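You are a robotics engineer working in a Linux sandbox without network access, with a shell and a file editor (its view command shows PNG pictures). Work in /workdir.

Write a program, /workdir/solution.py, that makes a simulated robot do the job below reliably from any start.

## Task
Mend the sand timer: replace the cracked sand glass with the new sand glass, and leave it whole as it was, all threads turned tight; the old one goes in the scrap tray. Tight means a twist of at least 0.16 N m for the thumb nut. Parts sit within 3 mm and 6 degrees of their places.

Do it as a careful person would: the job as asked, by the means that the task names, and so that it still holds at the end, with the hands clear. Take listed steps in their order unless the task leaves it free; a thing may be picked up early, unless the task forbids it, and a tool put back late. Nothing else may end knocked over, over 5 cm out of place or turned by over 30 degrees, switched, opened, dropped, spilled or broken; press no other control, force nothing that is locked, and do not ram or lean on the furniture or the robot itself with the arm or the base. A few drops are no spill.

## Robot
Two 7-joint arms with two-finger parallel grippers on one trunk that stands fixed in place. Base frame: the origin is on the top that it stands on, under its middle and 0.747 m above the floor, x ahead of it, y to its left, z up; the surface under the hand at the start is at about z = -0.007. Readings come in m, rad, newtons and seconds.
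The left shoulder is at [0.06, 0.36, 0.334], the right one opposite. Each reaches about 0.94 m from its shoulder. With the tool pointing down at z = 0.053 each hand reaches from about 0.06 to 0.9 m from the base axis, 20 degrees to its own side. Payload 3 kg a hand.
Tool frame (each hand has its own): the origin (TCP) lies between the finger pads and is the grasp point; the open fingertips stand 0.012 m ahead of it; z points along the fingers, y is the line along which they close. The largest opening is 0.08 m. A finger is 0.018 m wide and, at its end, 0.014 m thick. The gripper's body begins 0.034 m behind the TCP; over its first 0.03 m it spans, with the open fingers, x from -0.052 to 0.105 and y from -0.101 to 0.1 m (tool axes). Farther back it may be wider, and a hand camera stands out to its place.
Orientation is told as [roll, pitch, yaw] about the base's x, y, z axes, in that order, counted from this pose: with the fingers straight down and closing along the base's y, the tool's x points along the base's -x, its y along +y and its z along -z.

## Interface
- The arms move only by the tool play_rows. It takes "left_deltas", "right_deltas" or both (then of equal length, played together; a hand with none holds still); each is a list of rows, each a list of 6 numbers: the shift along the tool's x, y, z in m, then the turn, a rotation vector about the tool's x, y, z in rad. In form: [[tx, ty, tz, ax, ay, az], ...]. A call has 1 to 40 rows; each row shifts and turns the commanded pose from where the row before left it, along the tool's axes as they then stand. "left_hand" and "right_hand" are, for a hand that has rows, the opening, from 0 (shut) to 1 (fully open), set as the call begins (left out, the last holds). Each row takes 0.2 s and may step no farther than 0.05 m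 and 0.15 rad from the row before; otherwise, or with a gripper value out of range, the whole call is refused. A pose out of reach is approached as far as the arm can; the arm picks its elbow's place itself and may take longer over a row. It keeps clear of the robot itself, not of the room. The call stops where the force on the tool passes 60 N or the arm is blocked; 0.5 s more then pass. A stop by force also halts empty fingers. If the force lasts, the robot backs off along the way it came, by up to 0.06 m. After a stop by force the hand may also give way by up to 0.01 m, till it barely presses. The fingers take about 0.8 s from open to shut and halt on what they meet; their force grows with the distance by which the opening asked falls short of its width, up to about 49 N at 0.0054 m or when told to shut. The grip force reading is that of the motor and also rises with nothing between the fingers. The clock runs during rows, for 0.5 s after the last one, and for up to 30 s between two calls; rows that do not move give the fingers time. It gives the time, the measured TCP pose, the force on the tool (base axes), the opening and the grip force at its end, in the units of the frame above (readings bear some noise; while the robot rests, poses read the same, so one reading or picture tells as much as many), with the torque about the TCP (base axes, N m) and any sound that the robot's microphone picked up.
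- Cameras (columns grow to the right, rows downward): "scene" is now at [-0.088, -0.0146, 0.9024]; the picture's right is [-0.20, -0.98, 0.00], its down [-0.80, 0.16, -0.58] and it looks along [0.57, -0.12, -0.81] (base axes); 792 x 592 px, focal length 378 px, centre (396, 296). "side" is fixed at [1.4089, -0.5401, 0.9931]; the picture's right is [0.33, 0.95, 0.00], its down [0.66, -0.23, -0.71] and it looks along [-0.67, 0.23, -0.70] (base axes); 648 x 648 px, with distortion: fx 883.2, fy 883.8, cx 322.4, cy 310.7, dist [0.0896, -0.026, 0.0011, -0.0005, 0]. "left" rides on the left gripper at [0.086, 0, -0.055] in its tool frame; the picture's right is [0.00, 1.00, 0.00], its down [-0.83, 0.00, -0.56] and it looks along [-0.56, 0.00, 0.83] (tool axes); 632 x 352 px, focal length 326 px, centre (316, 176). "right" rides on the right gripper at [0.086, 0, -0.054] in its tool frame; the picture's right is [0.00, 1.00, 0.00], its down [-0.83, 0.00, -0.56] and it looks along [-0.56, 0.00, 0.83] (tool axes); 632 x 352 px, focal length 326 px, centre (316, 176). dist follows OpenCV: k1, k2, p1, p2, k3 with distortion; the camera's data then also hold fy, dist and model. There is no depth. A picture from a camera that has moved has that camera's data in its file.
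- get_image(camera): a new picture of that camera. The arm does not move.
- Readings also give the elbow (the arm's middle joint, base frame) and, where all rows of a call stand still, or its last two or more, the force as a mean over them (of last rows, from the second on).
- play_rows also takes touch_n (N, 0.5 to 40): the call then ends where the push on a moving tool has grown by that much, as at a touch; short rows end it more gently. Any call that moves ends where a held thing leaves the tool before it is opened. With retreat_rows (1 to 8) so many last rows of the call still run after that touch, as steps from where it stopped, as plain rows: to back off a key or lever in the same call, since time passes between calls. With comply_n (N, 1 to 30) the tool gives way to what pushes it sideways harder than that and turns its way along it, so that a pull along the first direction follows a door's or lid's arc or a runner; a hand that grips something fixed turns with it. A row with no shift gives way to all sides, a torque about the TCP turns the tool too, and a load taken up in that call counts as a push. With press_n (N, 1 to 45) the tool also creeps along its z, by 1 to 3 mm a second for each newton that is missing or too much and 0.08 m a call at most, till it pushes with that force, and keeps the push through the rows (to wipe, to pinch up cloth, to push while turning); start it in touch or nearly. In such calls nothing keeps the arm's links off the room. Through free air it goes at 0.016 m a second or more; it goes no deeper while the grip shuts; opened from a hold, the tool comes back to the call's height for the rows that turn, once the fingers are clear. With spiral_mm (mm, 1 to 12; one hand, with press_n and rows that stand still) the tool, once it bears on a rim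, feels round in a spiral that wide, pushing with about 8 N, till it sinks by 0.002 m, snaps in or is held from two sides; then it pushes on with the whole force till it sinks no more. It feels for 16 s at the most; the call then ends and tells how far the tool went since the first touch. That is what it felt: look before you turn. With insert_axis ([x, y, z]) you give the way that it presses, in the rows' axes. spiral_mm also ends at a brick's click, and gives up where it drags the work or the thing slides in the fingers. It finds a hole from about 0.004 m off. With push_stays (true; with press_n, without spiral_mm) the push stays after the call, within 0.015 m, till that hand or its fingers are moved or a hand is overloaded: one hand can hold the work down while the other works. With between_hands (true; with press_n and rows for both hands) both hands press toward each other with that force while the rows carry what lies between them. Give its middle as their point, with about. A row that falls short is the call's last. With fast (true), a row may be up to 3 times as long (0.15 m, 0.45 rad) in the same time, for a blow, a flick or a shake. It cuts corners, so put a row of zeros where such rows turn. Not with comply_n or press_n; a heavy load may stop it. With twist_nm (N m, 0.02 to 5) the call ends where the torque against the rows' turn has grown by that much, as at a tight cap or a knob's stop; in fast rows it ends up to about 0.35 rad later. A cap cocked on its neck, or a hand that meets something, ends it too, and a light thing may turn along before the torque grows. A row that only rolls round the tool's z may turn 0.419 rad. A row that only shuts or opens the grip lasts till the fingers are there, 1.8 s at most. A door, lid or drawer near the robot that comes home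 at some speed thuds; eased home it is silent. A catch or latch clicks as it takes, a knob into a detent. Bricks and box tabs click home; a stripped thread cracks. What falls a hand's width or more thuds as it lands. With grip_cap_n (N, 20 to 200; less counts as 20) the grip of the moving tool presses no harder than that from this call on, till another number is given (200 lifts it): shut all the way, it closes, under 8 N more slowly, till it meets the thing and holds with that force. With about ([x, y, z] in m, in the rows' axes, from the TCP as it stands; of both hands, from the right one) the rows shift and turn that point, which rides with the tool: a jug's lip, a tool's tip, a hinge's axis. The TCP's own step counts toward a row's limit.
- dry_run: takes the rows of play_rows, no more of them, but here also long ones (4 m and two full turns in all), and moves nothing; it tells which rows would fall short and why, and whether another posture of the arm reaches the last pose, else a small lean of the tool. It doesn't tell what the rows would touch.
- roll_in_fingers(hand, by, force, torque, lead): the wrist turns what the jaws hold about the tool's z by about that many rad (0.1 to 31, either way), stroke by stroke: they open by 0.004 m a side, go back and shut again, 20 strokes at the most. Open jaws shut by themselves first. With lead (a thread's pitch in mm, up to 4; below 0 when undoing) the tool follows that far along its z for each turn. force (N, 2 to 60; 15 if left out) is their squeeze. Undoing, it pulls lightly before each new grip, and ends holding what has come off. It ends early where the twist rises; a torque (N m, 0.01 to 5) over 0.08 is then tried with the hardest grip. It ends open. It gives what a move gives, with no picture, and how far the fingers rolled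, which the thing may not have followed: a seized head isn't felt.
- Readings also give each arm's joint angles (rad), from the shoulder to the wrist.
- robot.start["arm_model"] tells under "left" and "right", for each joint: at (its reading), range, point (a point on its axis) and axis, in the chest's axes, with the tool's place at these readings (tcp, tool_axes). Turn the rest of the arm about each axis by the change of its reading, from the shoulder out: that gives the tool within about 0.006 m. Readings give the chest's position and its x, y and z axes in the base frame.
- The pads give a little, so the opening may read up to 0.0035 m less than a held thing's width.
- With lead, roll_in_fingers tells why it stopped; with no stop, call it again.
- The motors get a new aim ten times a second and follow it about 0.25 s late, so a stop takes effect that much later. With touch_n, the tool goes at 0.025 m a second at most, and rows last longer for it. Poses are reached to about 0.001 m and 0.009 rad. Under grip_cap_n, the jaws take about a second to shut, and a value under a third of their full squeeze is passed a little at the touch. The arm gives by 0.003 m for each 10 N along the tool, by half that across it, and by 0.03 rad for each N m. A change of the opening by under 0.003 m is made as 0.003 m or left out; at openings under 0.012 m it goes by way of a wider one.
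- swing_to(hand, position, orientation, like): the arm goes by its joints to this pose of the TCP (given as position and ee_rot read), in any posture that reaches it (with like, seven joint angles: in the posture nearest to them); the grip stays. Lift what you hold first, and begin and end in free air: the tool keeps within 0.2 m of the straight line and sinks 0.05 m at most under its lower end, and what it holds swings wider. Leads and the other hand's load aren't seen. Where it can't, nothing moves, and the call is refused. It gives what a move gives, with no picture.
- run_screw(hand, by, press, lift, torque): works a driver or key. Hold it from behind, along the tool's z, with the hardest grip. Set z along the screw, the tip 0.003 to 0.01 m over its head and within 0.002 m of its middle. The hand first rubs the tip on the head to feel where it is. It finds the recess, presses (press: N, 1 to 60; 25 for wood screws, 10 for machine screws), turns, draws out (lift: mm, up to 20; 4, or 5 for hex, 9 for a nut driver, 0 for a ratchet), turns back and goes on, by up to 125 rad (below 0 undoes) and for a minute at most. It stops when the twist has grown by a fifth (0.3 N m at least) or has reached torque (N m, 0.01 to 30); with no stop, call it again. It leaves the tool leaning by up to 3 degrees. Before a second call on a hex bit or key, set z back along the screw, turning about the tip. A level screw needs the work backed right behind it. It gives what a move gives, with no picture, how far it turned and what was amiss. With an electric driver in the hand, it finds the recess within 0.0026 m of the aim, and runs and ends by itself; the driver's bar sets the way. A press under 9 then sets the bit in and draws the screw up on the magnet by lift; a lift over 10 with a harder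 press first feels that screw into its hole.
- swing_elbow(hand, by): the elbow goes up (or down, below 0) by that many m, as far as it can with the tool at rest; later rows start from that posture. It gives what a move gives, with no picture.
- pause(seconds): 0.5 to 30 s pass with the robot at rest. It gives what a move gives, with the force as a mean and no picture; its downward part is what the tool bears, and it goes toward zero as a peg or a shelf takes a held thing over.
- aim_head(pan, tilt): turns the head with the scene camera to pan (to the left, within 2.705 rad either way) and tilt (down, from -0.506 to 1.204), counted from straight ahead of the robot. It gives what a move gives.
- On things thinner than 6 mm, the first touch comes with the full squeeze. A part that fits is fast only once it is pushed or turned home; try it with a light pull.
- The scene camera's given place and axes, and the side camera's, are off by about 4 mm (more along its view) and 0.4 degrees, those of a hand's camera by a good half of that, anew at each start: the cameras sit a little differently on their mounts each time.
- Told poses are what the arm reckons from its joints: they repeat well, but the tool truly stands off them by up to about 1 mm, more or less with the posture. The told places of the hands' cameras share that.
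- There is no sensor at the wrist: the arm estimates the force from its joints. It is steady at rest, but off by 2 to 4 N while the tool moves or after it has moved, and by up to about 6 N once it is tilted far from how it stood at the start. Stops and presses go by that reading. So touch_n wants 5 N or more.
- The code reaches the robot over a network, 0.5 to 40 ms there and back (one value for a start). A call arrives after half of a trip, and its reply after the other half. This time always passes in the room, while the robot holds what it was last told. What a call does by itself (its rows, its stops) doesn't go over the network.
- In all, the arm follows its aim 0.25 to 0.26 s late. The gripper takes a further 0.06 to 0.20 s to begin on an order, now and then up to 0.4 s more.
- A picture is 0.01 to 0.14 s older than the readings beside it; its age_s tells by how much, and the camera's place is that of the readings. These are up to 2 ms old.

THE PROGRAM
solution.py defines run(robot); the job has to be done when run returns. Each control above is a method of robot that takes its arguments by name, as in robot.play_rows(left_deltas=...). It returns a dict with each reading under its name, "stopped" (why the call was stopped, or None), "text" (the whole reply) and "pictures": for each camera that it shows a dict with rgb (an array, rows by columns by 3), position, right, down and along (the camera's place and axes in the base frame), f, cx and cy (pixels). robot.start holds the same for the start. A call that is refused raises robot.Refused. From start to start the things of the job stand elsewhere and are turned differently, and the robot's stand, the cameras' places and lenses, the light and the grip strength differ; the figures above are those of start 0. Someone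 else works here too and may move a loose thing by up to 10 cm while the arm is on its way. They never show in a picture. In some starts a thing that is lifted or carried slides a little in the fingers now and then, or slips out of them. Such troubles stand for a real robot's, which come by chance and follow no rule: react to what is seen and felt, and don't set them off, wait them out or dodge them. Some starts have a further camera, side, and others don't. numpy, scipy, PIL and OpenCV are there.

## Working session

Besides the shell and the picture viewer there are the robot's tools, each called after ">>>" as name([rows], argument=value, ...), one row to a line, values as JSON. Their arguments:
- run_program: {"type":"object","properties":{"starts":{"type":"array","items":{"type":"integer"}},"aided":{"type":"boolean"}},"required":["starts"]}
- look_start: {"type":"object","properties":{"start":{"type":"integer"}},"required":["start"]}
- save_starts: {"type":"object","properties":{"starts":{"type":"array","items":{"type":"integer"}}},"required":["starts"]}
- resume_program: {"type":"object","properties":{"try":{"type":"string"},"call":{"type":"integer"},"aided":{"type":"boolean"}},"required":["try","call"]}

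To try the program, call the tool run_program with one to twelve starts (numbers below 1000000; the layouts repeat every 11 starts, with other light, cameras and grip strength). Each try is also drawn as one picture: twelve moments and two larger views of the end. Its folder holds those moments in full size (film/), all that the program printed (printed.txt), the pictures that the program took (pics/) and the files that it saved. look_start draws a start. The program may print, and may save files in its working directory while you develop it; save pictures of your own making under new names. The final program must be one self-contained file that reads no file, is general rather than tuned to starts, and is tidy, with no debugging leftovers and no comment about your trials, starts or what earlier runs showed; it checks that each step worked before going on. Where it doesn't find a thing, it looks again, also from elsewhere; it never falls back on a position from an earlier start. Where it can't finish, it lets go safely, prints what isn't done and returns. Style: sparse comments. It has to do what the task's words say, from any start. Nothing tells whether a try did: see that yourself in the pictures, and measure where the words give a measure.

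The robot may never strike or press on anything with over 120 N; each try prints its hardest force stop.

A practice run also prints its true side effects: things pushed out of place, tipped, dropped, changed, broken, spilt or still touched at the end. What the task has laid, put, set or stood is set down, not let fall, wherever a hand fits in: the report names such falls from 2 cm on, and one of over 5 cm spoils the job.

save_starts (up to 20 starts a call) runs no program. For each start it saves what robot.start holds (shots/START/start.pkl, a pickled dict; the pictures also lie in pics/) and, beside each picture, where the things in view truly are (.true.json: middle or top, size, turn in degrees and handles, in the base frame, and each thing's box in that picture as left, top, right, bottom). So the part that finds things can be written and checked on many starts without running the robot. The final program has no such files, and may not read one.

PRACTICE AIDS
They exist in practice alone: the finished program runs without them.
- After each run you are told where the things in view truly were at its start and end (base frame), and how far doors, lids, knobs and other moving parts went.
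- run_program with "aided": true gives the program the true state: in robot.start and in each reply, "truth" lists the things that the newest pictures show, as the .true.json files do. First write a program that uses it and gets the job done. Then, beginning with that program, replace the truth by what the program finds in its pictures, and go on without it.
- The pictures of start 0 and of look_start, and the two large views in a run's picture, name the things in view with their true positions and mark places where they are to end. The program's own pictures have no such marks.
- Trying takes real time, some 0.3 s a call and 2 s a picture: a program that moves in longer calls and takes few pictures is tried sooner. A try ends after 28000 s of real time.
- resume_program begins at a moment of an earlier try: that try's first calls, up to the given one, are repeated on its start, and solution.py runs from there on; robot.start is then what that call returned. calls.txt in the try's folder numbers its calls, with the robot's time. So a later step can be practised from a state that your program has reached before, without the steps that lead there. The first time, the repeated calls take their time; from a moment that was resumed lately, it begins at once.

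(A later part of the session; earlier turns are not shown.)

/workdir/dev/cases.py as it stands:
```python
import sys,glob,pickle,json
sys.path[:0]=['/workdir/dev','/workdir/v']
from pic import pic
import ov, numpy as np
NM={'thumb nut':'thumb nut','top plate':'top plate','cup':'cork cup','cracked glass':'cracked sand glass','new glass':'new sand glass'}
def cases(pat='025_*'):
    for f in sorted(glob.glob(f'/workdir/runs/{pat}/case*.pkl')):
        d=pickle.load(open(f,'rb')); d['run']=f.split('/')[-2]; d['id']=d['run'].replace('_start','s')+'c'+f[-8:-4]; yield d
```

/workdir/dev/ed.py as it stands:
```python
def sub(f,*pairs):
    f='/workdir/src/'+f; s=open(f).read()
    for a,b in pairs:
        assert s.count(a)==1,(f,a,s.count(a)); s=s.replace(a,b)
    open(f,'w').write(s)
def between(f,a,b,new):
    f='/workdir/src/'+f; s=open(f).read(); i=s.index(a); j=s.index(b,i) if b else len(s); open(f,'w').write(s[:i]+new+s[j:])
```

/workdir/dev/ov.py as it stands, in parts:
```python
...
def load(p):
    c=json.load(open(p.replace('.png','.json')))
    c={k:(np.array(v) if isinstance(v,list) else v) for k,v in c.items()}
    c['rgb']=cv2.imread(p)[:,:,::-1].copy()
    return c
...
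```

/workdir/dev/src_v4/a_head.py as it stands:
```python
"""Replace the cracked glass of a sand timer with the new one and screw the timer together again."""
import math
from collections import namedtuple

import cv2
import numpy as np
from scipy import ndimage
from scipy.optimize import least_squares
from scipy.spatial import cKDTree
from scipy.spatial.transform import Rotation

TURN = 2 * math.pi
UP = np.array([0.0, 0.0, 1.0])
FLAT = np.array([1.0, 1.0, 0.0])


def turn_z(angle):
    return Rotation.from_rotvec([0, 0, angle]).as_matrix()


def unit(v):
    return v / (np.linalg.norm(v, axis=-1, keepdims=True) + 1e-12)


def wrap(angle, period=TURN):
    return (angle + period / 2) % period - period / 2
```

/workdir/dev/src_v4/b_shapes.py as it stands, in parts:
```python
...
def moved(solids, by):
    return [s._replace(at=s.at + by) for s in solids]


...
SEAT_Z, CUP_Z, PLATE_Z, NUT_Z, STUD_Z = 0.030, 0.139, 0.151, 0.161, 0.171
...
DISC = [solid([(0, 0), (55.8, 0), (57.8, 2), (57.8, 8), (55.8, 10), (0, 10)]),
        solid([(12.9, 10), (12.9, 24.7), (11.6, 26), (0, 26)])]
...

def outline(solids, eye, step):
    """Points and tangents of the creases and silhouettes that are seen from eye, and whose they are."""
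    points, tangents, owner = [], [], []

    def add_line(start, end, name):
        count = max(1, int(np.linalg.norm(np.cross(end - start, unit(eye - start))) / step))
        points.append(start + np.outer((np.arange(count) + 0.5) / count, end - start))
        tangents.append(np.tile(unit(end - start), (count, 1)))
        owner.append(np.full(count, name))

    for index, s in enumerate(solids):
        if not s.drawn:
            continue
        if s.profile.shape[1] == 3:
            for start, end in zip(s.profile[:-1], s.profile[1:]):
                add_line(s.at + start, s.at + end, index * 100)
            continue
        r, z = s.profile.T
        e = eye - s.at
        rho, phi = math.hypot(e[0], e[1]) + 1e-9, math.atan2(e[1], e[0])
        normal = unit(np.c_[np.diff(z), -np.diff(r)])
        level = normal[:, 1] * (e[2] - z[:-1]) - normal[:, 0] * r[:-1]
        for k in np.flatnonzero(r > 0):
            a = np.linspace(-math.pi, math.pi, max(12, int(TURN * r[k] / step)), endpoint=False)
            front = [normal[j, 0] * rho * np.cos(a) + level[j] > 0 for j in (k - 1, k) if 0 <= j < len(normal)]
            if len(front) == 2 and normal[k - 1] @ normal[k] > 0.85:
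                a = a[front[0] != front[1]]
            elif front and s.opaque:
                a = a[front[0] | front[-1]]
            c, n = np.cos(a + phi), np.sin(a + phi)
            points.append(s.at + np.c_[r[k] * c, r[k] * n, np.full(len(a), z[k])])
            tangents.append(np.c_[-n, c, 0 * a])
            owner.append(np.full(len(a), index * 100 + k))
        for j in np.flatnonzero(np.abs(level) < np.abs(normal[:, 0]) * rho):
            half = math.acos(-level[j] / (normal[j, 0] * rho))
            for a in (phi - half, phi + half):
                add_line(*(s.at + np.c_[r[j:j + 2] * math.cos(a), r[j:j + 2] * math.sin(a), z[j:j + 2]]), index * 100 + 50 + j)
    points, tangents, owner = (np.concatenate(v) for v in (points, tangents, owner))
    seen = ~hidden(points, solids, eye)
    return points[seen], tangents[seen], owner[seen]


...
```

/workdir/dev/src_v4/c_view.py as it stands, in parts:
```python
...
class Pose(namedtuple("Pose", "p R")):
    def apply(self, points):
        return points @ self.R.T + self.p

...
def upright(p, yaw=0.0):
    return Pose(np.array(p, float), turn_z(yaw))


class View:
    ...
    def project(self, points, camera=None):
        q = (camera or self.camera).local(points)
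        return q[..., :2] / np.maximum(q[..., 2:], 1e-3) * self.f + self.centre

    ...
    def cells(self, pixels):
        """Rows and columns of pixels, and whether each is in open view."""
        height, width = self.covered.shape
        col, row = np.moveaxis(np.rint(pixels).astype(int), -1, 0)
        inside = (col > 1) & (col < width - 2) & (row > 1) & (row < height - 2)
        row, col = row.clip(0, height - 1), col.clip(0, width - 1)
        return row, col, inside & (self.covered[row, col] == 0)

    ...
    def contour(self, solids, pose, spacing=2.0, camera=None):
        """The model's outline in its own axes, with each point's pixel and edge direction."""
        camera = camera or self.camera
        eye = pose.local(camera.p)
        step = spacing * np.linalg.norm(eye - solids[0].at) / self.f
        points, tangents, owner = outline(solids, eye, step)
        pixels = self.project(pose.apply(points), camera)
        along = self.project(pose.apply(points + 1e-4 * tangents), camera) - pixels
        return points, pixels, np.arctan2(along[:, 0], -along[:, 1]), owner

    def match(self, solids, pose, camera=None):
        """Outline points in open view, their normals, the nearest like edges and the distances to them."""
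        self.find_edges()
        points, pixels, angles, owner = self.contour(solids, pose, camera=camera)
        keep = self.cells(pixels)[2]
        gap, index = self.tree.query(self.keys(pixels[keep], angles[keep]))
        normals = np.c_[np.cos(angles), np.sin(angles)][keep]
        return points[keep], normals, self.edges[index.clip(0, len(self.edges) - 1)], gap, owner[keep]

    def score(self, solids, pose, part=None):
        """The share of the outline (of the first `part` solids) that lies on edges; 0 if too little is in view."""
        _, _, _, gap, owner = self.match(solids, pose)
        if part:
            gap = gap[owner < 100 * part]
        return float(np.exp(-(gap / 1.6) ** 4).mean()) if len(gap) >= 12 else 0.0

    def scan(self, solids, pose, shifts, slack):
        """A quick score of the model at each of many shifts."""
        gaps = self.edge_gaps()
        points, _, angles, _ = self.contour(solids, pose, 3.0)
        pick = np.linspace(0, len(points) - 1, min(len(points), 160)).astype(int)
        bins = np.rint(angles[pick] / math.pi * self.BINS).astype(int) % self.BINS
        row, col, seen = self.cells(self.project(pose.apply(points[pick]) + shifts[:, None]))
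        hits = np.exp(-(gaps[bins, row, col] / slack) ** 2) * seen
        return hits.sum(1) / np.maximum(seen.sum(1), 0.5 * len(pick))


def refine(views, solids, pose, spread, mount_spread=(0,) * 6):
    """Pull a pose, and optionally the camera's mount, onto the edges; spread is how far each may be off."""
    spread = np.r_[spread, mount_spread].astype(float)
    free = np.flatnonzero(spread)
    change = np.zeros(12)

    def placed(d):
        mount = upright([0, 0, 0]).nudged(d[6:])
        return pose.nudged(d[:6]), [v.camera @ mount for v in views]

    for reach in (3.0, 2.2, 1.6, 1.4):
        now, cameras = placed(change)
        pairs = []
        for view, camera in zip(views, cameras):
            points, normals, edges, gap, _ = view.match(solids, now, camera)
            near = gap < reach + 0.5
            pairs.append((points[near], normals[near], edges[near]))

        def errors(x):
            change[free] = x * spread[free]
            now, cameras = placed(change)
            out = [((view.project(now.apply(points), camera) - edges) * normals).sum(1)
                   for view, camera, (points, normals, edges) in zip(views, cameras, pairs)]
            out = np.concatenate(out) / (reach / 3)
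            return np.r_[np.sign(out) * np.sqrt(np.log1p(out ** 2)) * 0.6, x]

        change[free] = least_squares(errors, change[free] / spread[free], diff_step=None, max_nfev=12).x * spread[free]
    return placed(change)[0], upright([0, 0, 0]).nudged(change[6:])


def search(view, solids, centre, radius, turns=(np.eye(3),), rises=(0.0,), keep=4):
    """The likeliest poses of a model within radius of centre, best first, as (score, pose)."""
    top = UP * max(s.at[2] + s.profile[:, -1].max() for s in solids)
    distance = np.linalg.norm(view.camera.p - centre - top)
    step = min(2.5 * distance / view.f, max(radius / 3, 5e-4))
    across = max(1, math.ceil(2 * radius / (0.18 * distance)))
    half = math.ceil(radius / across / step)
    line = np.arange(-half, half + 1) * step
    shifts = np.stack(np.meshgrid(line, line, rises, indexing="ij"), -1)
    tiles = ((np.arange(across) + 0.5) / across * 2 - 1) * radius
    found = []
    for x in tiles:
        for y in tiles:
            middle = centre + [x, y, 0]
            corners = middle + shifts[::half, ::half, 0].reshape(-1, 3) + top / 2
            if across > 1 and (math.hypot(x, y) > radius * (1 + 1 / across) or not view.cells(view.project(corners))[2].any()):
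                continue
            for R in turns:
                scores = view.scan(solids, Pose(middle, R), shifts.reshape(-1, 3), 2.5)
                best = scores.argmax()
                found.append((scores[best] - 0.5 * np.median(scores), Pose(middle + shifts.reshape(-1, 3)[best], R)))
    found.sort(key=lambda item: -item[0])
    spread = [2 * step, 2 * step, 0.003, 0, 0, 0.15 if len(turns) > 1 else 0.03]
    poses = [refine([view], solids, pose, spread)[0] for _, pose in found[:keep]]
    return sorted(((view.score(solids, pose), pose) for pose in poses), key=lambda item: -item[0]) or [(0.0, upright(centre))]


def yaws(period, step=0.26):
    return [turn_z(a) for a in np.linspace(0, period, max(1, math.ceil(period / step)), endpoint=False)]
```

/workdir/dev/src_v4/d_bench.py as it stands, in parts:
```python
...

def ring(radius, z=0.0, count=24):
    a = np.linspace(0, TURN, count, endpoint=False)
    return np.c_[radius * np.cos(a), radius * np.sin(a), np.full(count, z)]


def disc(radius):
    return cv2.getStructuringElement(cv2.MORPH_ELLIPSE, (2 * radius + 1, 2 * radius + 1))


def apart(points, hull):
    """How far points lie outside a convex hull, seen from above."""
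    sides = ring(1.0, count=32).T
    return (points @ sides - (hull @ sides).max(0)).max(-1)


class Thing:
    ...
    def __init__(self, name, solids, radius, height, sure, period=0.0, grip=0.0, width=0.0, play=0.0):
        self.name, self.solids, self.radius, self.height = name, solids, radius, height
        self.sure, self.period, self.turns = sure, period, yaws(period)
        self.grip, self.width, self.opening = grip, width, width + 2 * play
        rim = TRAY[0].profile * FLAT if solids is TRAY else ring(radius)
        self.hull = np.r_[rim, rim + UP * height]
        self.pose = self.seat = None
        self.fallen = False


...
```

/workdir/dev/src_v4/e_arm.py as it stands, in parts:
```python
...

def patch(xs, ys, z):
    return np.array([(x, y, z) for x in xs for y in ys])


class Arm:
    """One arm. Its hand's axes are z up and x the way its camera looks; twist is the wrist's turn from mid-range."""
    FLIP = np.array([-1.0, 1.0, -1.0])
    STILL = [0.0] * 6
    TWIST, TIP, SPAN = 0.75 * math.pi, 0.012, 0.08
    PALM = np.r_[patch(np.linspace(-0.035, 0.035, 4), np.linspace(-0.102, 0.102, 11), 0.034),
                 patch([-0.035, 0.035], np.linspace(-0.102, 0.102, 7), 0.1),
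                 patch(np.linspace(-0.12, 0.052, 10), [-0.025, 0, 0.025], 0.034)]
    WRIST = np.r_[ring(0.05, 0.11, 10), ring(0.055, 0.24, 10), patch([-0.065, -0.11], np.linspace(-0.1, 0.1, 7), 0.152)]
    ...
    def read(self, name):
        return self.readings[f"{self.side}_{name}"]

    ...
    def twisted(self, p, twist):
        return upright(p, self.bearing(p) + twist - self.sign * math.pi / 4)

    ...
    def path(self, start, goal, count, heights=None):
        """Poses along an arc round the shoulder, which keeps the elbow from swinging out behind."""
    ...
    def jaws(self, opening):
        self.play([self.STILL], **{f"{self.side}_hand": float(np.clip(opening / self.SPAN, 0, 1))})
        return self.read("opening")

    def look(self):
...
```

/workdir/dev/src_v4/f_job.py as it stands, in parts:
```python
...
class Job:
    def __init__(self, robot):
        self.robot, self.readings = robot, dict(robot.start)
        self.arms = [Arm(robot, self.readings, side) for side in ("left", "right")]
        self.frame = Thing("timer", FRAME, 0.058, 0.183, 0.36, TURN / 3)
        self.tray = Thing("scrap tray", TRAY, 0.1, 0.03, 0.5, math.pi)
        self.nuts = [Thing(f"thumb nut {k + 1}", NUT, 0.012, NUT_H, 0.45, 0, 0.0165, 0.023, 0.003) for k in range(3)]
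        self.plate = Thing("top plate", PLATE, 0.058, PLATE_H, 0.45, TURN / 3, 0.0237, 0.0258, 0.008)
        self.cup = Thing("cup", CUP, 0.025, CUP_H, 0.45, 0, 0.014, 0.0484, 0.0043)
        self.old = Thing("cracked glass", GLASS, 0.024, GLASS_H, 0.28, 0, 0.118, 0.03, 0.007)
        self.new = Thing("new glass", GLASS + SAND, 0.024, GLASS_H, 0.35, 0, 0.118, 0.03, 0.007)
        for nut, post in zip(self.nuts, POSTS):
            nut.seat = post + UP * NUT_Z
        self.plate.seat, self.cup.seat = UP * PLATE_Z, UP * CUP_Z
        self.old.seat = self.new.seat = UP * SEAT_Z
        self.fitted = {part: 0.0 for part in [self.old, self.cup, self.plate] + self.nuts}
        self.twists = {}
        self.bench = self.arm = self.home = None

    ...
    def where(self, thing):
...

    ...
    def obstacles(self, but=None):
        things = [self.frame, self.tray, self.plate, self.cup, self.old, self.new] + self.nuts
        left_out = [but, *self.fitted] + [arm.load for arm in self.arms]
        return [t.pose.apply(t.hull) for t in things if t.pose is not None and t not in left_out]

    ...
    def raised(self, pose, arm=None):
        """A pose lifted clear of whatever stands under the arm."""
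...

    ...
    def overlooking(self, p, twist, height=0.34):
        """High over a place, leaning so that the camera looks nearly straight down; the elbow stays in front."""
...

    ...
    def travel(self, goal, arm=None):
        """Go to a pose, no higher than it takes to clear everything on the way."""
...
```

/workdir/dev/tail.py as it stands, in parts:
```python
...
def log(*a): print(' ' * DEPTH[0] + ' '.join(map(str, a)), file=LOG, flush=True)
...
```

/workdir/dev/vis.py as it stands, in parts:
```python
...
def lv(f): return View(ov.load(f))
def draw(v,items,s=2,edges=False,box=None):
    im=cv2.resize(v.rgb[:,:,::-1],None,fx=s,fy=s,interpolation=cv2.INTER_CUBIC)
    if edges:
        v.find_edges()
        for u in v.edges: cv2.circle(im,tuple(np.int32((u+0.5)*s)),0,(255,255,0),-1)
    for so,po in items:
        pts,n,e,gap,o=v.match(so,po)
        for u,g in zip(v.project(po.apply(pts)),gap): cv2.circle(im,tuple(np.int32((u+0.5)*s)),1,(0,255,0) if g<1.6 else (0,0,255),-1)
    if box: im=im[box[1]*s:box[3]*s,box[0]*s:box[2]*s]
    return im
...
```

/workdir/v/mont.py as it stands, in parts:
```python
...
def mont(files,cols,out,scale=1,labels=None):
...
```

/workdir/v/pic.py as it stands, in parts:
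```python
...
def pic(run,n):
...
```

View /tmp/m.png

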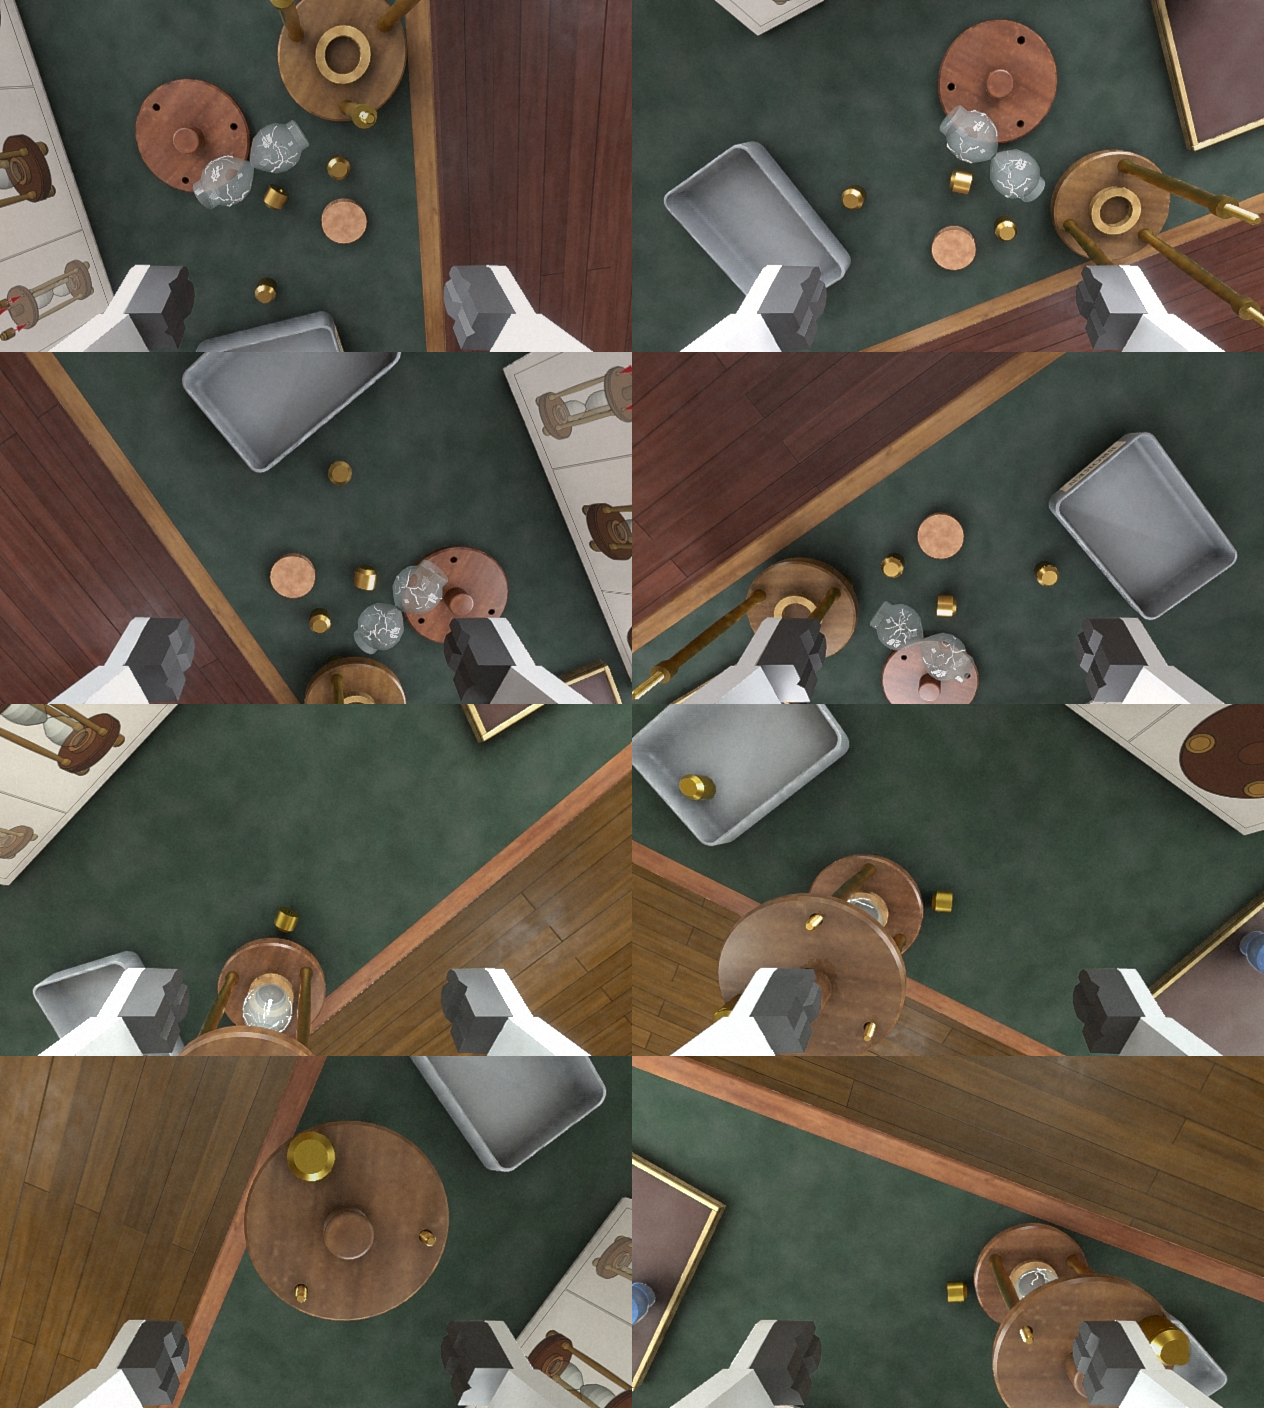

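```bash
cd /workdir; cat > /tmp/e.py <<'E'
exec(open('/workdir/dev/ed.py').read())
sub('b_shapes.py',('''def outline(solids''','''def ring(radius, z=0.0, count=24):
    a = np.linspace(0, TURN, count, endpoint=False)
    return np.c_[radius * np.cos(a), radius * np.sin(a), np.full(count, z)]


def surface(solids, step=0.006):
    points = []
    for s in solids:
        for start, end in zip(s.profile[:-1], s.profile[1:]):
            for x in np.linspace(start, end, 2 + int(np.linalg.norm(end - start) / step)):
                points.append(s.at + (ring(*x, 4 + int(TURN * x[0] / step)) if len(x) == 2 else x[None]))
    return np.concatenate(points)


def outline(solids'''))
between('d_bench.py','def ring(','def disc(','')
sub('d_bench.py',("        self.pose = self.seat = None\n","        self.skin = surface(solids)\n        self.pose = self.seat = None\n"))
sub('a_head.py',('def unit(v):','''def turn_y(angle):
    return Rotation.from_rotvec([0, angle, 0]).as_matrix()


def unit(v):'''))
between('c_view.py','def search(','def yaws(','''def sweep(views, solids, centre, radius, turns, rises, distance, tile):
    """The best shift of a model, for each of its turns, on each tile of an area; as (score, pose), best first."""
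    middle_height = UP * max(s.at[2] + s.profile[:, -1].max() for s in solids) / 2
    step = min(2.5 * distance / views[0].f, max(radius / 3, 5e-4))
    across = max(1, math.ceil(2 * radius / (tile * distance)))
    half = math.ceil(radius / across / step)
    line = np.arange(-half, half + 1) * step
    grid = np.stack(np.meshgrid(line, line, rises, indexing="ij"), -1)
    shifts, corners = grid.reshape(-1, 3), grid[::half, ::half, 0].reshape(-1, 3) + middle_height
    tiles = ((np.arange(across) + 0.5) / across * 2 - 1) * radius
    found = []
    for middle in centre + patch(tiles, tiles, 0):
        seeing = [view for view in views if across == 1 or view.cells(view.project(middle + corners))[2].any()]
        if seeing and np.linalg.norm(middle - centre) <= radius * (1 + 1 / across):
            for R in turns:
                scores = sum(view.scan(solids, Pose(middle, R), shifts, 2.5) for view in seeing)
                found.append((scores.max() - 0.5 * np.median(scores), Pose(middle + shifts[scores.argmax()], R)))
    return sorted(found, key=lambda item: -item[0]), step


def search(view, solids, centre, radius, turns=(np.eye(3),), rises=(0.0,), keep=4):
    """The likeliest upright poses of a model within radius of centre, best first, as (score, pose)."""
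    top = centre + UP * max(s.at[2] + s.profile[:, -1].max() for s in solids)
    found, step = sweep([view], solids, centre, radius, turns, rises, np.linalg.norm(view.camera.p - top), 0.18)
    spread = [2 * step, 2 * step, 0.003, 0, 0, 0.15 if len(turns) > 1 else 0.03]
    poses = [refine([view], solids, pose, spread)[0] for _, pose in found[:keep]]
    return sorted(((view.score(solids, pose), pose) for pose in poses), key=lambda item: -item[0]) or [(0.0, upright(centre))]


''')
between('e_arm.py','def patch(','class Arm','')
sub('b_shapes.py',('def surface(','''def patch(xs, ys, z):
    return np.array([(x, y, z) for x in xs for y in ys])


def surface('''))
E
python /tmp/e.py; cat > src/h_fallen.py <<'E'

    # -------- parts that have fallen

    def look_round(self, p):
        """Pictures of a place from four sides."""
        arm, views = self.arm, []
        arm.jaws(Arm.SPAN)
        for twist in np.array([2.2, 0.8, -0.8, -2.2]) * math.copysign(1, arm.twist(arm.aim)):
            self.travel(self.raised(self.overlooking(arm.twisted(p, twist).apply(np.array([-0.07, 0, 0])), twist, 0.26)))
            views.append(self.look())
        return views

    def others(self, part):
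        """Points on everything else that is known to stand on the table."""
        things = [t for t in self.things if t is not part and self.where(t) is not None]
        return np.concatenate([self.where(t).apply(t.skin) for t in things])

    def hunt(self, part, views, centre):
        """The likeliest pose of a loose part on the table or the timer, whichever way up, and its score."""
        middle, timer = UP * part.height / 2, self.frame.pose.p
        solids, taken = moved(DISC if part is self.plate else part.solids, -middle), cKDTree(self.others(part))
        places = [(centre * FLAT + UP * self.bench.z, 0.2)] + [(timer + UP * z, 0.06) for z in part.ledges]

        def judged(pose):
            pose = refine(views, solids, pose, [0.004, 0.004, 0.008, 0.2, 0.2, 0])[0]
            scores = np.sort([view.score(solids, pose) for view in views])
            shared = (taken.query(pose.apply(part.skin - middle))[0] < 0.004).mean()
            return scores @ [0, 0.2, 0.4, 0.4] - max(shared - 0.5, 0) * 3, pose

        found = []
        for level, radius in places:
            for tilt in part.rests:
                lean = turn_y(math.radians(tilt))
                rest = level - UP * ((part.skin - middle) @ lean[2]).min()
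                turns = [R @ lean for R in yaws(TURN * bool(tilt % 180), 0.2 if part.height > 0.1 else 0.53)]
                distance = views[0].camera.p[2] - rest[2]
                found += [judged(pose) for _, pose in sweep(views, solids, rest, radius, turns, [0.003], distance, 0.42)[0][:5]]
        for _ in range(2):
            best = max(found, key=lambda item: item[0])[1]
            found += [judged(Pose(best.p + UP * rise, turn_z(yaw) @ best.R @ turn_y(flip)))
                      for rise, yaw in ((0, 0), (0.005, 0), (-0.005, 0), (0, 0.25), (0, -0.25)) for flip in (0, math.pi)]
        score, pose = max(found, key=lambda item: item[0])
        self.found = found
        return score, pose @ upright(-middle)
E
cat > /tmp/e.py <<'E'
exec(open('/workdir/dev/ed.py').read())
sub('f_job.py',('''            nut.seat = post + UP * NUT_Z
        self.plate.seat, self.cup.seat = UP * PLATE_Z, UP * CUP_Z
        self.old.seat = self.new.seat = UP * SEAT_Z
''','''            nut.belongs(post + UP * NUT_Z, (0, 90, 180), [NUT_Z])
        self.plate.belongs(UP * PLATE_Z, (0, 17, 160, 180), [PLATE_Z, STUD_Z])
        self.cup.belongs(UP * CUP_Z, (0, 25, 90), [CUP_Z, SEAT_Z])
        for glass in (self.old, self.new):
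            glass.belongs(UP * SEAT_Z, (0, 70, 90), [SEAT_Z])
        self.things = [self.frame, self.tray, self.plate, self.cup, self.old, self.new] + self.nuts
'''),('''        things = [self.frame, self.tray, self.plate, self.cup, self.old, self.new] + self.nuts
        left_out''','        left_out'),("for t in things if t.pose is not None and t not in left_out","for t in self.things if t.pose is not None and t not in left_out"))
sub('d_bench.py',('''        self.pose = self.seat = None
        self.fallen = False
''','''        self.pose = self.seat = self.rests = self.ledges = None
        self.fallen = False

    def belongs(self, seat, rests, ledges):
        """Its place in the timer, and the tilts (degrees) and heights on the timer at which it may lie after a fall."""
        self.seat, self.rests, self.ledges = seat, rests, ledges
'''))
E
python /tmp/e.py; cat > dev/t_hunt.py <<'E'
import sys,time; sys.path[:0]=['/workdir/dev']
from cases import *
exec(open('/workdir/dev/vis.py').read())
START=pickle.load(open('/workdir/shots/0/start.pkl','rb'))
class R0: start=START; Refused=Exception
def setup(d):
    job=Job(R0); by={t.name:t for t in job.things}
    for n,p in d['poses'].items(): by[n].pose=None if p is None else Pose(*p)
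    job.fitted={by[n]:r for n,r in d['fitted'].items()}
    job.bench=type('B',(),dict(z=d['z']))
    views=[]
    for w in d['views']:
        v=lv(pic(d['run'],w['n'])[0]); v.camera=Pose(*w['camera']); v.hand=Pose(*w['hand']); v.covered=np.unpackbits(w['covered']).reshape(v.covered.shape); views.append(v)
    part=by[d['part']]; part.pose=None; name=NM[d['part'].rstrip(' 123')]
    c=list({tuple(t['centre']):t for v in d['views'] for t in v['truth'] if t['name']==name}.values())
    if part in job.nuts:
        o=[job.where(n).apply(UP*.01) for n in job.nuts if n is not part]
        c=[t for t in c if min(np.linalg.norm(x-t['centre']) for x in o)>0.006]
    return job,part,views,c
def one(d):
    job,part,views,c=setup(d); t0=time.time()
    s,pose=job.hunt(part,views,d['p0'][0]); m=pose.apply(UP*part.height/2)
    t=min(c,key=lambda t:np.linalg.norm(m-t['centre'])) if c else dict(centre=[0,0,0],tilt=-1)
    far=max([x for x,p in job.found if np.linalg.norm(p.p-m)>0.025]+[0])
    alt=max([x for x,p in job.found if np.linalg.norm(p.p-m)<0.025 and p.R[:,2]@pose.R[:,2]<0.7]+[0])
    e=np.linalg.norm(m-t['centre'])*1000; tl=math.degrees(pose.tilt)
    bad=e>2.5 or min(abs(tl-t['tilt']),abs(180-tl-t['tilt']) if part is job.old else 99)>6
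    return bad,'%s %s s%.2f far%.2f alt%.2f e%.1f t%d/%d %ds%s'%(d['id'][3:],part.name[:5],s,far,alt,e,tl,t['tilt'],time.time()-t0,' BAD n%d'%len(c) if bad else '')
if __name__=='__main__':
    from multiprocessing import Pool
    D=[d for d in cases(sys.argv[1]) if len(sys.argv)<3 or any(a in d['id'] or a in d['part'] for a in sys.argv[2:])]
    with Pool(2) as P:
        for bad,l in P.imap(one,D): print(l,flush=True)
E
export OMP_NUM_THREADS=1 OPENBLAS_NUM_THREADS=1; timeout 570 python dev/t_hunt.py '025_*' s12c s17c
```

```text
s12c0279 thumb s0.76 far0.40 alt0.72 e3.4 t179/0 10s BAD n1
s12c0320 thumb s0.74 far0.30 alt0.71 e4.7 t179/0 8s BAD n1
s12c0430 thumb s0.72 far0.37 alt0.71 e3.5 t179/0 9s BAD n1
s12c0472 thumb s0.70 far0.43 alt0.56 e183.0 t166/90 8s BAD n1
s12c0584 thumb s0.74 far0.39 alt0.73 e3.5 t179/0 8s BAD n1
s12c0624 thumb s0.72 far0.47 alt0.69 e4.1 t179/0 7s BAD n2
s12c0654 top p s0.78 far0.46 alt0.76 e15.0 t179/0 47s BAD n1
s12c0681 cup s0.85 far0.56 alt0.85 e1.1 t0/0 22s
s12c0711 cup s0.89 far0.42 alt0.89 e1.5 t0/0 18s
s12c0742 crack s0.49 far0.23 alt0.48 e0.8 t179/0 108s
s12c0776 crack s0.53 far0.27 alt0.52 e1.4 t97/82 108s
s12c0801 new g s0.49 far0.36 alt0.48 e243.6 t99/0 104s BAD n1
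s17c0276 thumb s0.73 far0.40 alt0.72 e0.7 t0/0 8s
s17c0325 thumb s0.43 far0.33 alt0.41 e3.1 t174/90 8s BAD n1
s17c0436 thumb s0.67 far0.40 alt0.67 e0.8 t0/0 8s
s17c0483 thumb s0.70 far0.30 alt0.70 e1.2 t0/0 7s
s17c0594 thumb s0.72 far0.31 alt0.70 e0.7 t0/0 8s
s17c0643 top p s0.70 far0.54 alt0.59 e2.4 t1/0 54s
s17c0674 cup s0.85 far0.43 alt0.85 e1.7 t0/0 20s
s17c0708 cup s0.87 far0.52 alt0.87 e1.8 t1/0 18s
s17c0738 crack s0.45 far0.35 alt0.45 e2.2 t91/90 110s
s17c0771 new g s0.50 far0.26 alt0.46 e2.4 t89/90 105s
```

```bash
cd /workdir; cat > dev/t_show.py <<'E'
exec(open('/workdir/dev/t_hunt.py').read().split("if __name__")[0])
ims=[]
for d in cases(sys.argv[1]):
    if not any(a in d['id'] for a in sys.argv[2:]): continue
    job,part,views,c=setup(d); t=min(c,key=lambda t:np.linalg.norm(d['p0'][0]-t['centre']))
    S=moved(part.solids,-UP*part.height/2); out=[]
    for R in yaws(TURN,0.2):
        p=refine(views,S,Pose(np.array(t['centre']),R@turn_y(math.radians(t['tilt']))),[.002,.002,.002,.1,.1,0])[0]
        out.append((sum(v.score(S,p) for v in views),p))
    p=max(out,key=lambda x:x[0])[1]
    print(d['id'],[round(v.score(S,p),2) for v in views],((p.p-t['centre'])*1000).round(1),t['size'])
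    for v in views:
        u=np.int32(v.project(p.p)); r=int(max(part.height,2*part.radius)*0.62*1000+8); s=max(1,150//r)
        u=np.clip(u,r,[632-r,352-r])
        ims.append(cv2.resize(draw(v,[(S,p)],s,True,(u[0]-r,u[1]-r,u[0]+r,u[1]+r)),(280,280)))
mont(ims,4,'/tmp/m.png',1,['']*99)
E
python dev/t_show.py '025_*' s12c0320 s12c0472 s17c0325 s12c0801
```

```text
025s12c0320 [0.59, 0.57, 0.76, 0.71] [-0.2 -1.   0.6] [0.024, 0.023, 0.02]
025s12c0472 [0.01, 0.3, 0.44, 0.32] [-0.6  0.   1.2] [0.024, 0.023, 0.02]
025s12c0801 [0.55, 0.49, 0.59, 0.55] [ 0.8 -0.8  0.9] [0.047, 0.047, 0.116]
025s17c0325 [0.32, 0.29, 0.45, 0.42] [-0.9 -1.   1.5] [0.024, 0.023, 0.02]
```

View /tmp/m.png

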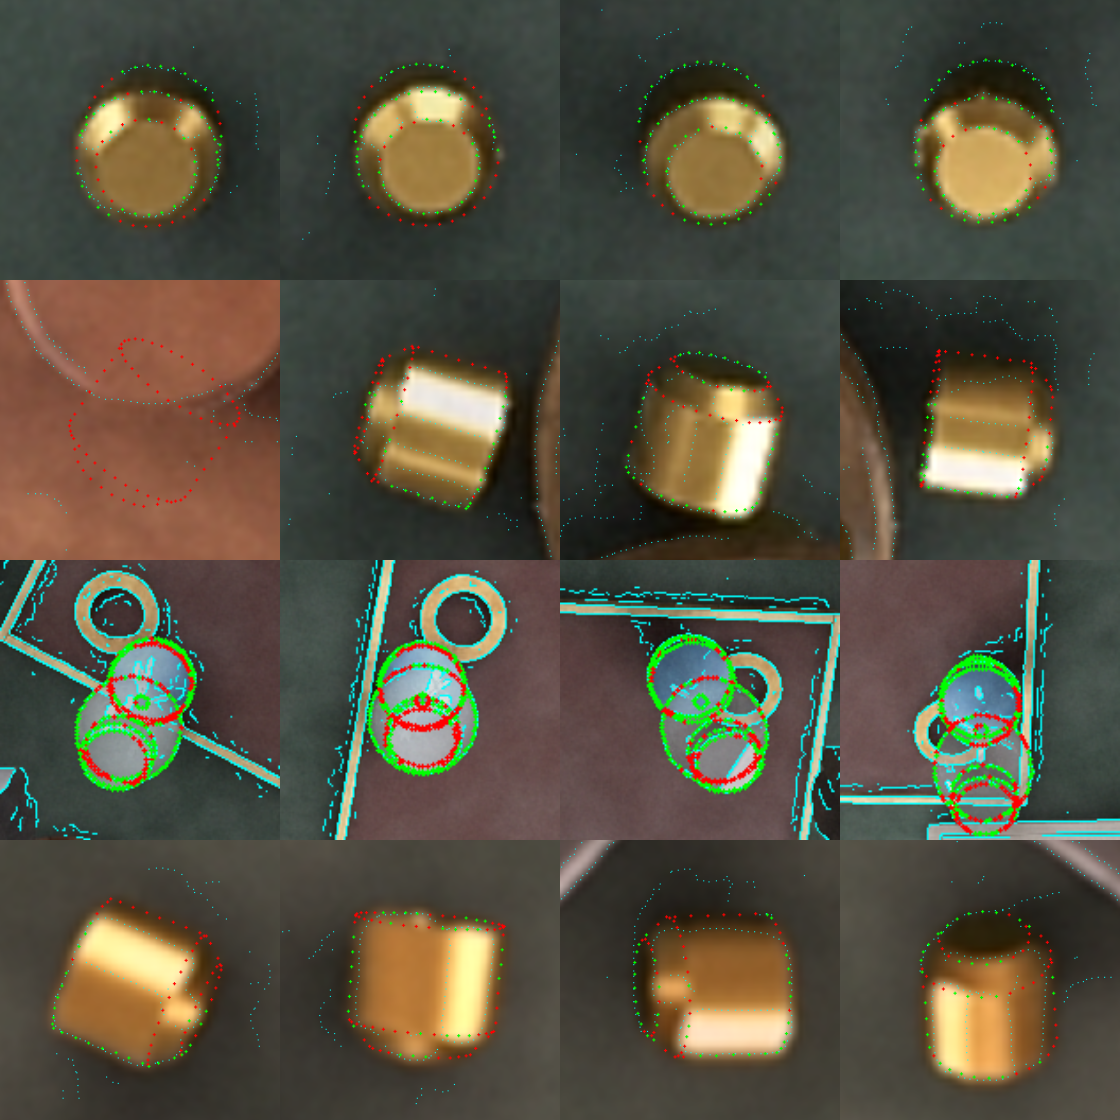

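```bash
cd /workdir; cat > /tmp/e.py <<'E'
exec(open('/workdir/dev/ed.py').read())
between('c_view.py','    def score(','    def scan(','''    def hits(self, solids, pose):
        return np.exp(-(self.match(solids, pose)[3] / 1.6) ** 4)

    def score(self, solids, pose):
        """The share of the outline that lies on edges; 0 if too little of it is in view."""
        hits = self.hits(solids, pose)
        return float(hits.mean()) if len(hits) >= 12 else 0.0

    def yellowness(self, points):
        row, col, _ = self.cells(self.project(points))
        return float(np.median(np.log(self.rgb[row, col] + 20.0) @ [0.3, 0.7, -1]))

''')
sub('c_view.py',("gap, owner[keep]","gap"),("points, normals, edges, gap, _ = view.match","points, normals, edges, gap = view.match"),
("points, pixels, angles, owner = self.contour","points, pixels, angles = self.contour"),("-along[:, 1]), owner","-along[:, 1])"),
("points, tangents, owner = outline","points, tangents = outline"),("points, _, angles, _ = self.contour","points, _, angles = self.contour"))
between('b_shapes.py','def outline','        r, z = s.profile.T','''def outline(solids, eye, step):
    """Points and tangents of the creases and silhouettes that are seen from eye."""
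    points, tangents = [], []

    def add_line(start, end):
        count = max(1, int(np.linalg.norm(np.cross(end - start, unit(eye - start))) / step))
        points.append(start + np.outer((np.arange(count) + 0.5) / count, end - start))
        tangents.append(np.tile(unit(end - start), (count, 1)))

    for s in solids:
        if not s.drawn:
            continue
        if s.profile.shape[1] == 3:
            for start, end in zip(s.profile[:-1], s.profile[1:]):
                add_line(s.at + start, s.at + end)
            continue
''')
sub('b_shapes.py',("            owner.append(np.full(len(a), index * 100 + k))\n",""),(", index * 100 + 50 + j)",")"),
("points, tangents, owner = (np.concatenate(v) for v in (points, tangents, owner))","points, tangents = np.concatenate(points), np.concatenate(tangents)"),(", owner[seen]",""))
between('h_fallen.py','    def hunt(',None,'''    def hunt(self, part, views, centre):
        """The likeliest pose of a loose part on the table or the timer, whichever way up, and its score."""
        middle, timer = UP * part.height / 2, self.frame.pose.p
        solids, taken = moved(DISC if part is self.plate else part.solids, -middle), cKDTree(self.others(part))
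        places = [(centre * FLAT + UP * self.bench.z, 0.2)] + [(timer + UP * z, 0.06) for z in part.ledges]
        skin, compass = part.skin - middle, yaws(TURN, 0.2 if part.height > 0.1 else 0.53)

        def pulled(pose):
            for spread in (0.008, 0.004):
                pose = refine(views, solids, pose, [0.004, 0.004, spread, 0.2, 0.2, 0])[0]
            return pose

        def score(pose):
            scores = np.array([view.score(solids, pose) for view in views])
            if part in self.nuts:
                brass = [view.yellowness(pose.p + ring(0.005)) - view.yellowness(pose.p + ring(0.02)) for view in views]
                scores += np.clip(brass, 0, 0.3) - 0.1
            return np.sort(scores) @ [0, 0.2, 0.4, 0.4] - 3 * max((taken.query(pose.apply(skin))[0] < 0.004).mean() - 0.5, 0)

        def evidence(pose):
            return sum((view.hits(solids, pose) - 0.25).sum() for view in views)

        found = []
        for level, radius in places:
            for tilt in part.rests:
                lean = turn_y(math.radians(tilt))
                rest = level - UP * (skin @ lean[2]).min()
                turns, rises = ([R @ lean for R in compass], [0.003]) if tilt % 180 else ([lean], [0, 0.004, 0.008])
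                poses = sweep(views, solids, rest, radius, turns, rises, views[0].camera.p[2] - rest[2], 0.4 if tilt else 0.18)[0]
                found += [pulled(pose) for _, pose in poses[:5]]
        best = max(found, key=score)
        top = score(best)
        near = [pose for pose in found if np.linalg.norm(pose.p - best.p) < 0.02]
        if part in self.nuts:
            near += [pulled(Pose(best.p, R @ turn_y(math.pi / 2))) for R in compass]
        for _ in range(2):
            best = max(near, key=evidence)
            near += [pulled(best @ Pose(UP * k * part.height / 5 * (part.height < 0.1), turn_y(math.pi))) for k in (-1, 0, 1)]
        best = max(near, key=evidence)
        self.found = [(score(p), p) for p in found]; self.near = [(evidence(p), p) for p in near]
        return top, best @ upright(-middle)
''')
E
python /tmp/e.py; python - <<'E'
s=open('/workdir/dev/t_hunt.py').read()
s=s.replace("alt=max([x for x,p in job.found if np.linalg.norm(p.p-m)<0.025 and p.R[:,2]@pose.R[:,2]<0.7]+[0])","alt=max([x for x,p in job.near if p.R[:,2]@pose.R[:,2]<0.7]+[-99]); ev=max(x for x,p in job.near)")
s=s.replace("alt%.2f e","ev%d/%d e").replace("far,alt,e,","far,ev,alt,e,")
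open('/workdir/dev/t_hunt.py','w').write(s)
E
sed -i 's/pts,n,e,gap,o=v.match/pts,n,e,gap=v.match/' dev/vis.py; export OMP_NUM_THREADS=1 OPENBLAS_NUM_THREADS=1; timeout 570 python dev/t_hunt.py '025_*' thumb | sed 's/ thumb//'
```

```text
s0c0285 s0.91 far0.36 ev175/139 e0.7 t0/0 13s
s0c0328 s0.89 far0.32 ev129/109 e0.5 t0/0 13s
s0c0370 s0.94 far0.41 ev118/94 e1.2 t0/0 10s
s0c0482 s0.91 far0.29 ev185/148 e0.8 t0/0 12s
s0c0596 s0.69 far0.69 ev62/58 e1.5 t1/0 12s
s12c0279 s0.94 far0.29 ev163/135 e1.0 t1/0 12s
s12c0320 s0.94 far0.22 ev117/93 e1.2 t0/0 9s
s12c0430 s0.91 far0.52 ev217/175 e0.6 t0/0 12s
s12c0472 s0.57 far0.36 ev13/4 e3.5 t172/90 11s BAD n1
s12c0584 s0.89 far0.44 ev200/166 e0.6 t0/0 11s
s12c0624 s0.92 far0.67 ev114/89 e1.1 t0/0 10s
s17c0276 s0.93 far0.29 ev188/147 e0.7 t0/0 12s
s17c0325 s0.63 far0.43 ev35/28 e1.9 t90/90 11s
s17c0436 s0.87 far0.23 ev184/146 e0.8 t0/0 11s
s17c0483 s0.90 far0.41 ev115/86 e1.2 t0/0 11s
s17c0594 s0.85 far0.26 ev166/127 e0.8 t0/0 12s
s2c0300 s0.88 far0.40 ev185/143 e0.7 t1/0 12s
s2c0341 s0.67 far0.32 ev21/17 e1.9 t90/90 11s
s2c0455 s0.84 far0.33 ev190/137 e1.1 t0/0 12s
s2c0500 s0.89 far0.41 ev97/81 e1.3 t0/0 11s
s2c0614 s0.84 far0.36 ev129/103 e0.5 t1/0 11s
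s2c0655 s0.84 far0.78 ev99/73 e0.3 t1/0 11s
s20c0295 s0.97 far0.40 ev264/205 e0.8 t0/0 12s
s20c0337 s0.97 far0.41 ev174/140 e0.9 t0/0 11s
s20c0379 s0.95 far0.20 ev123/102 e1.2 t0/0 8s
s20c0490 s1.01 far0.34 ev269/216 e0.5 t0/0 12s
s20c0534 s0.70 far0.44 ev40/13 e1.2 t88/90 12s
s20c0646 s1.02 far0.78 ev269/218 e0.9 t0/0 11s
s21c0294 s0.94 far0.35 ev238/185 e1.4 t1/0 12s
s21c0343 s0.93 far0.38 ev122/97 e0.9 t1/0 10s
s21c0457 s0.99 far0.41 ev154/135 e1.0 t0/0 11s
s3c0297 s0.87 far0.48 ev206/159 e0.3 t0/0 11s
s3c0342 s0.55 far0.41 ev5/5 e3.5 t100/90 11s BAD n1
s3c0457 s0.81 far0.37 ev178/131 e0.3 t0/0 12s
s5c0286 s0.86 far0.32 ev160/143 e0.5 t0/0 12s
s5c0330 s0.80 far0.36 ev118/92 e0.4 t1/0 11s
s5c0377 s0.76 far0.36 ev138/109 e0.6 t0/0 12s
s5c0493 s0.90 far0.28 ev75/60 e0.9 t0/0 11s
s5c0610 s0.87 far0.31 ev191/150 e0.5 t0/0 12s
s7c0304 s1.01 far0.49 ev211/181 e0.9 t0/0 11s
```

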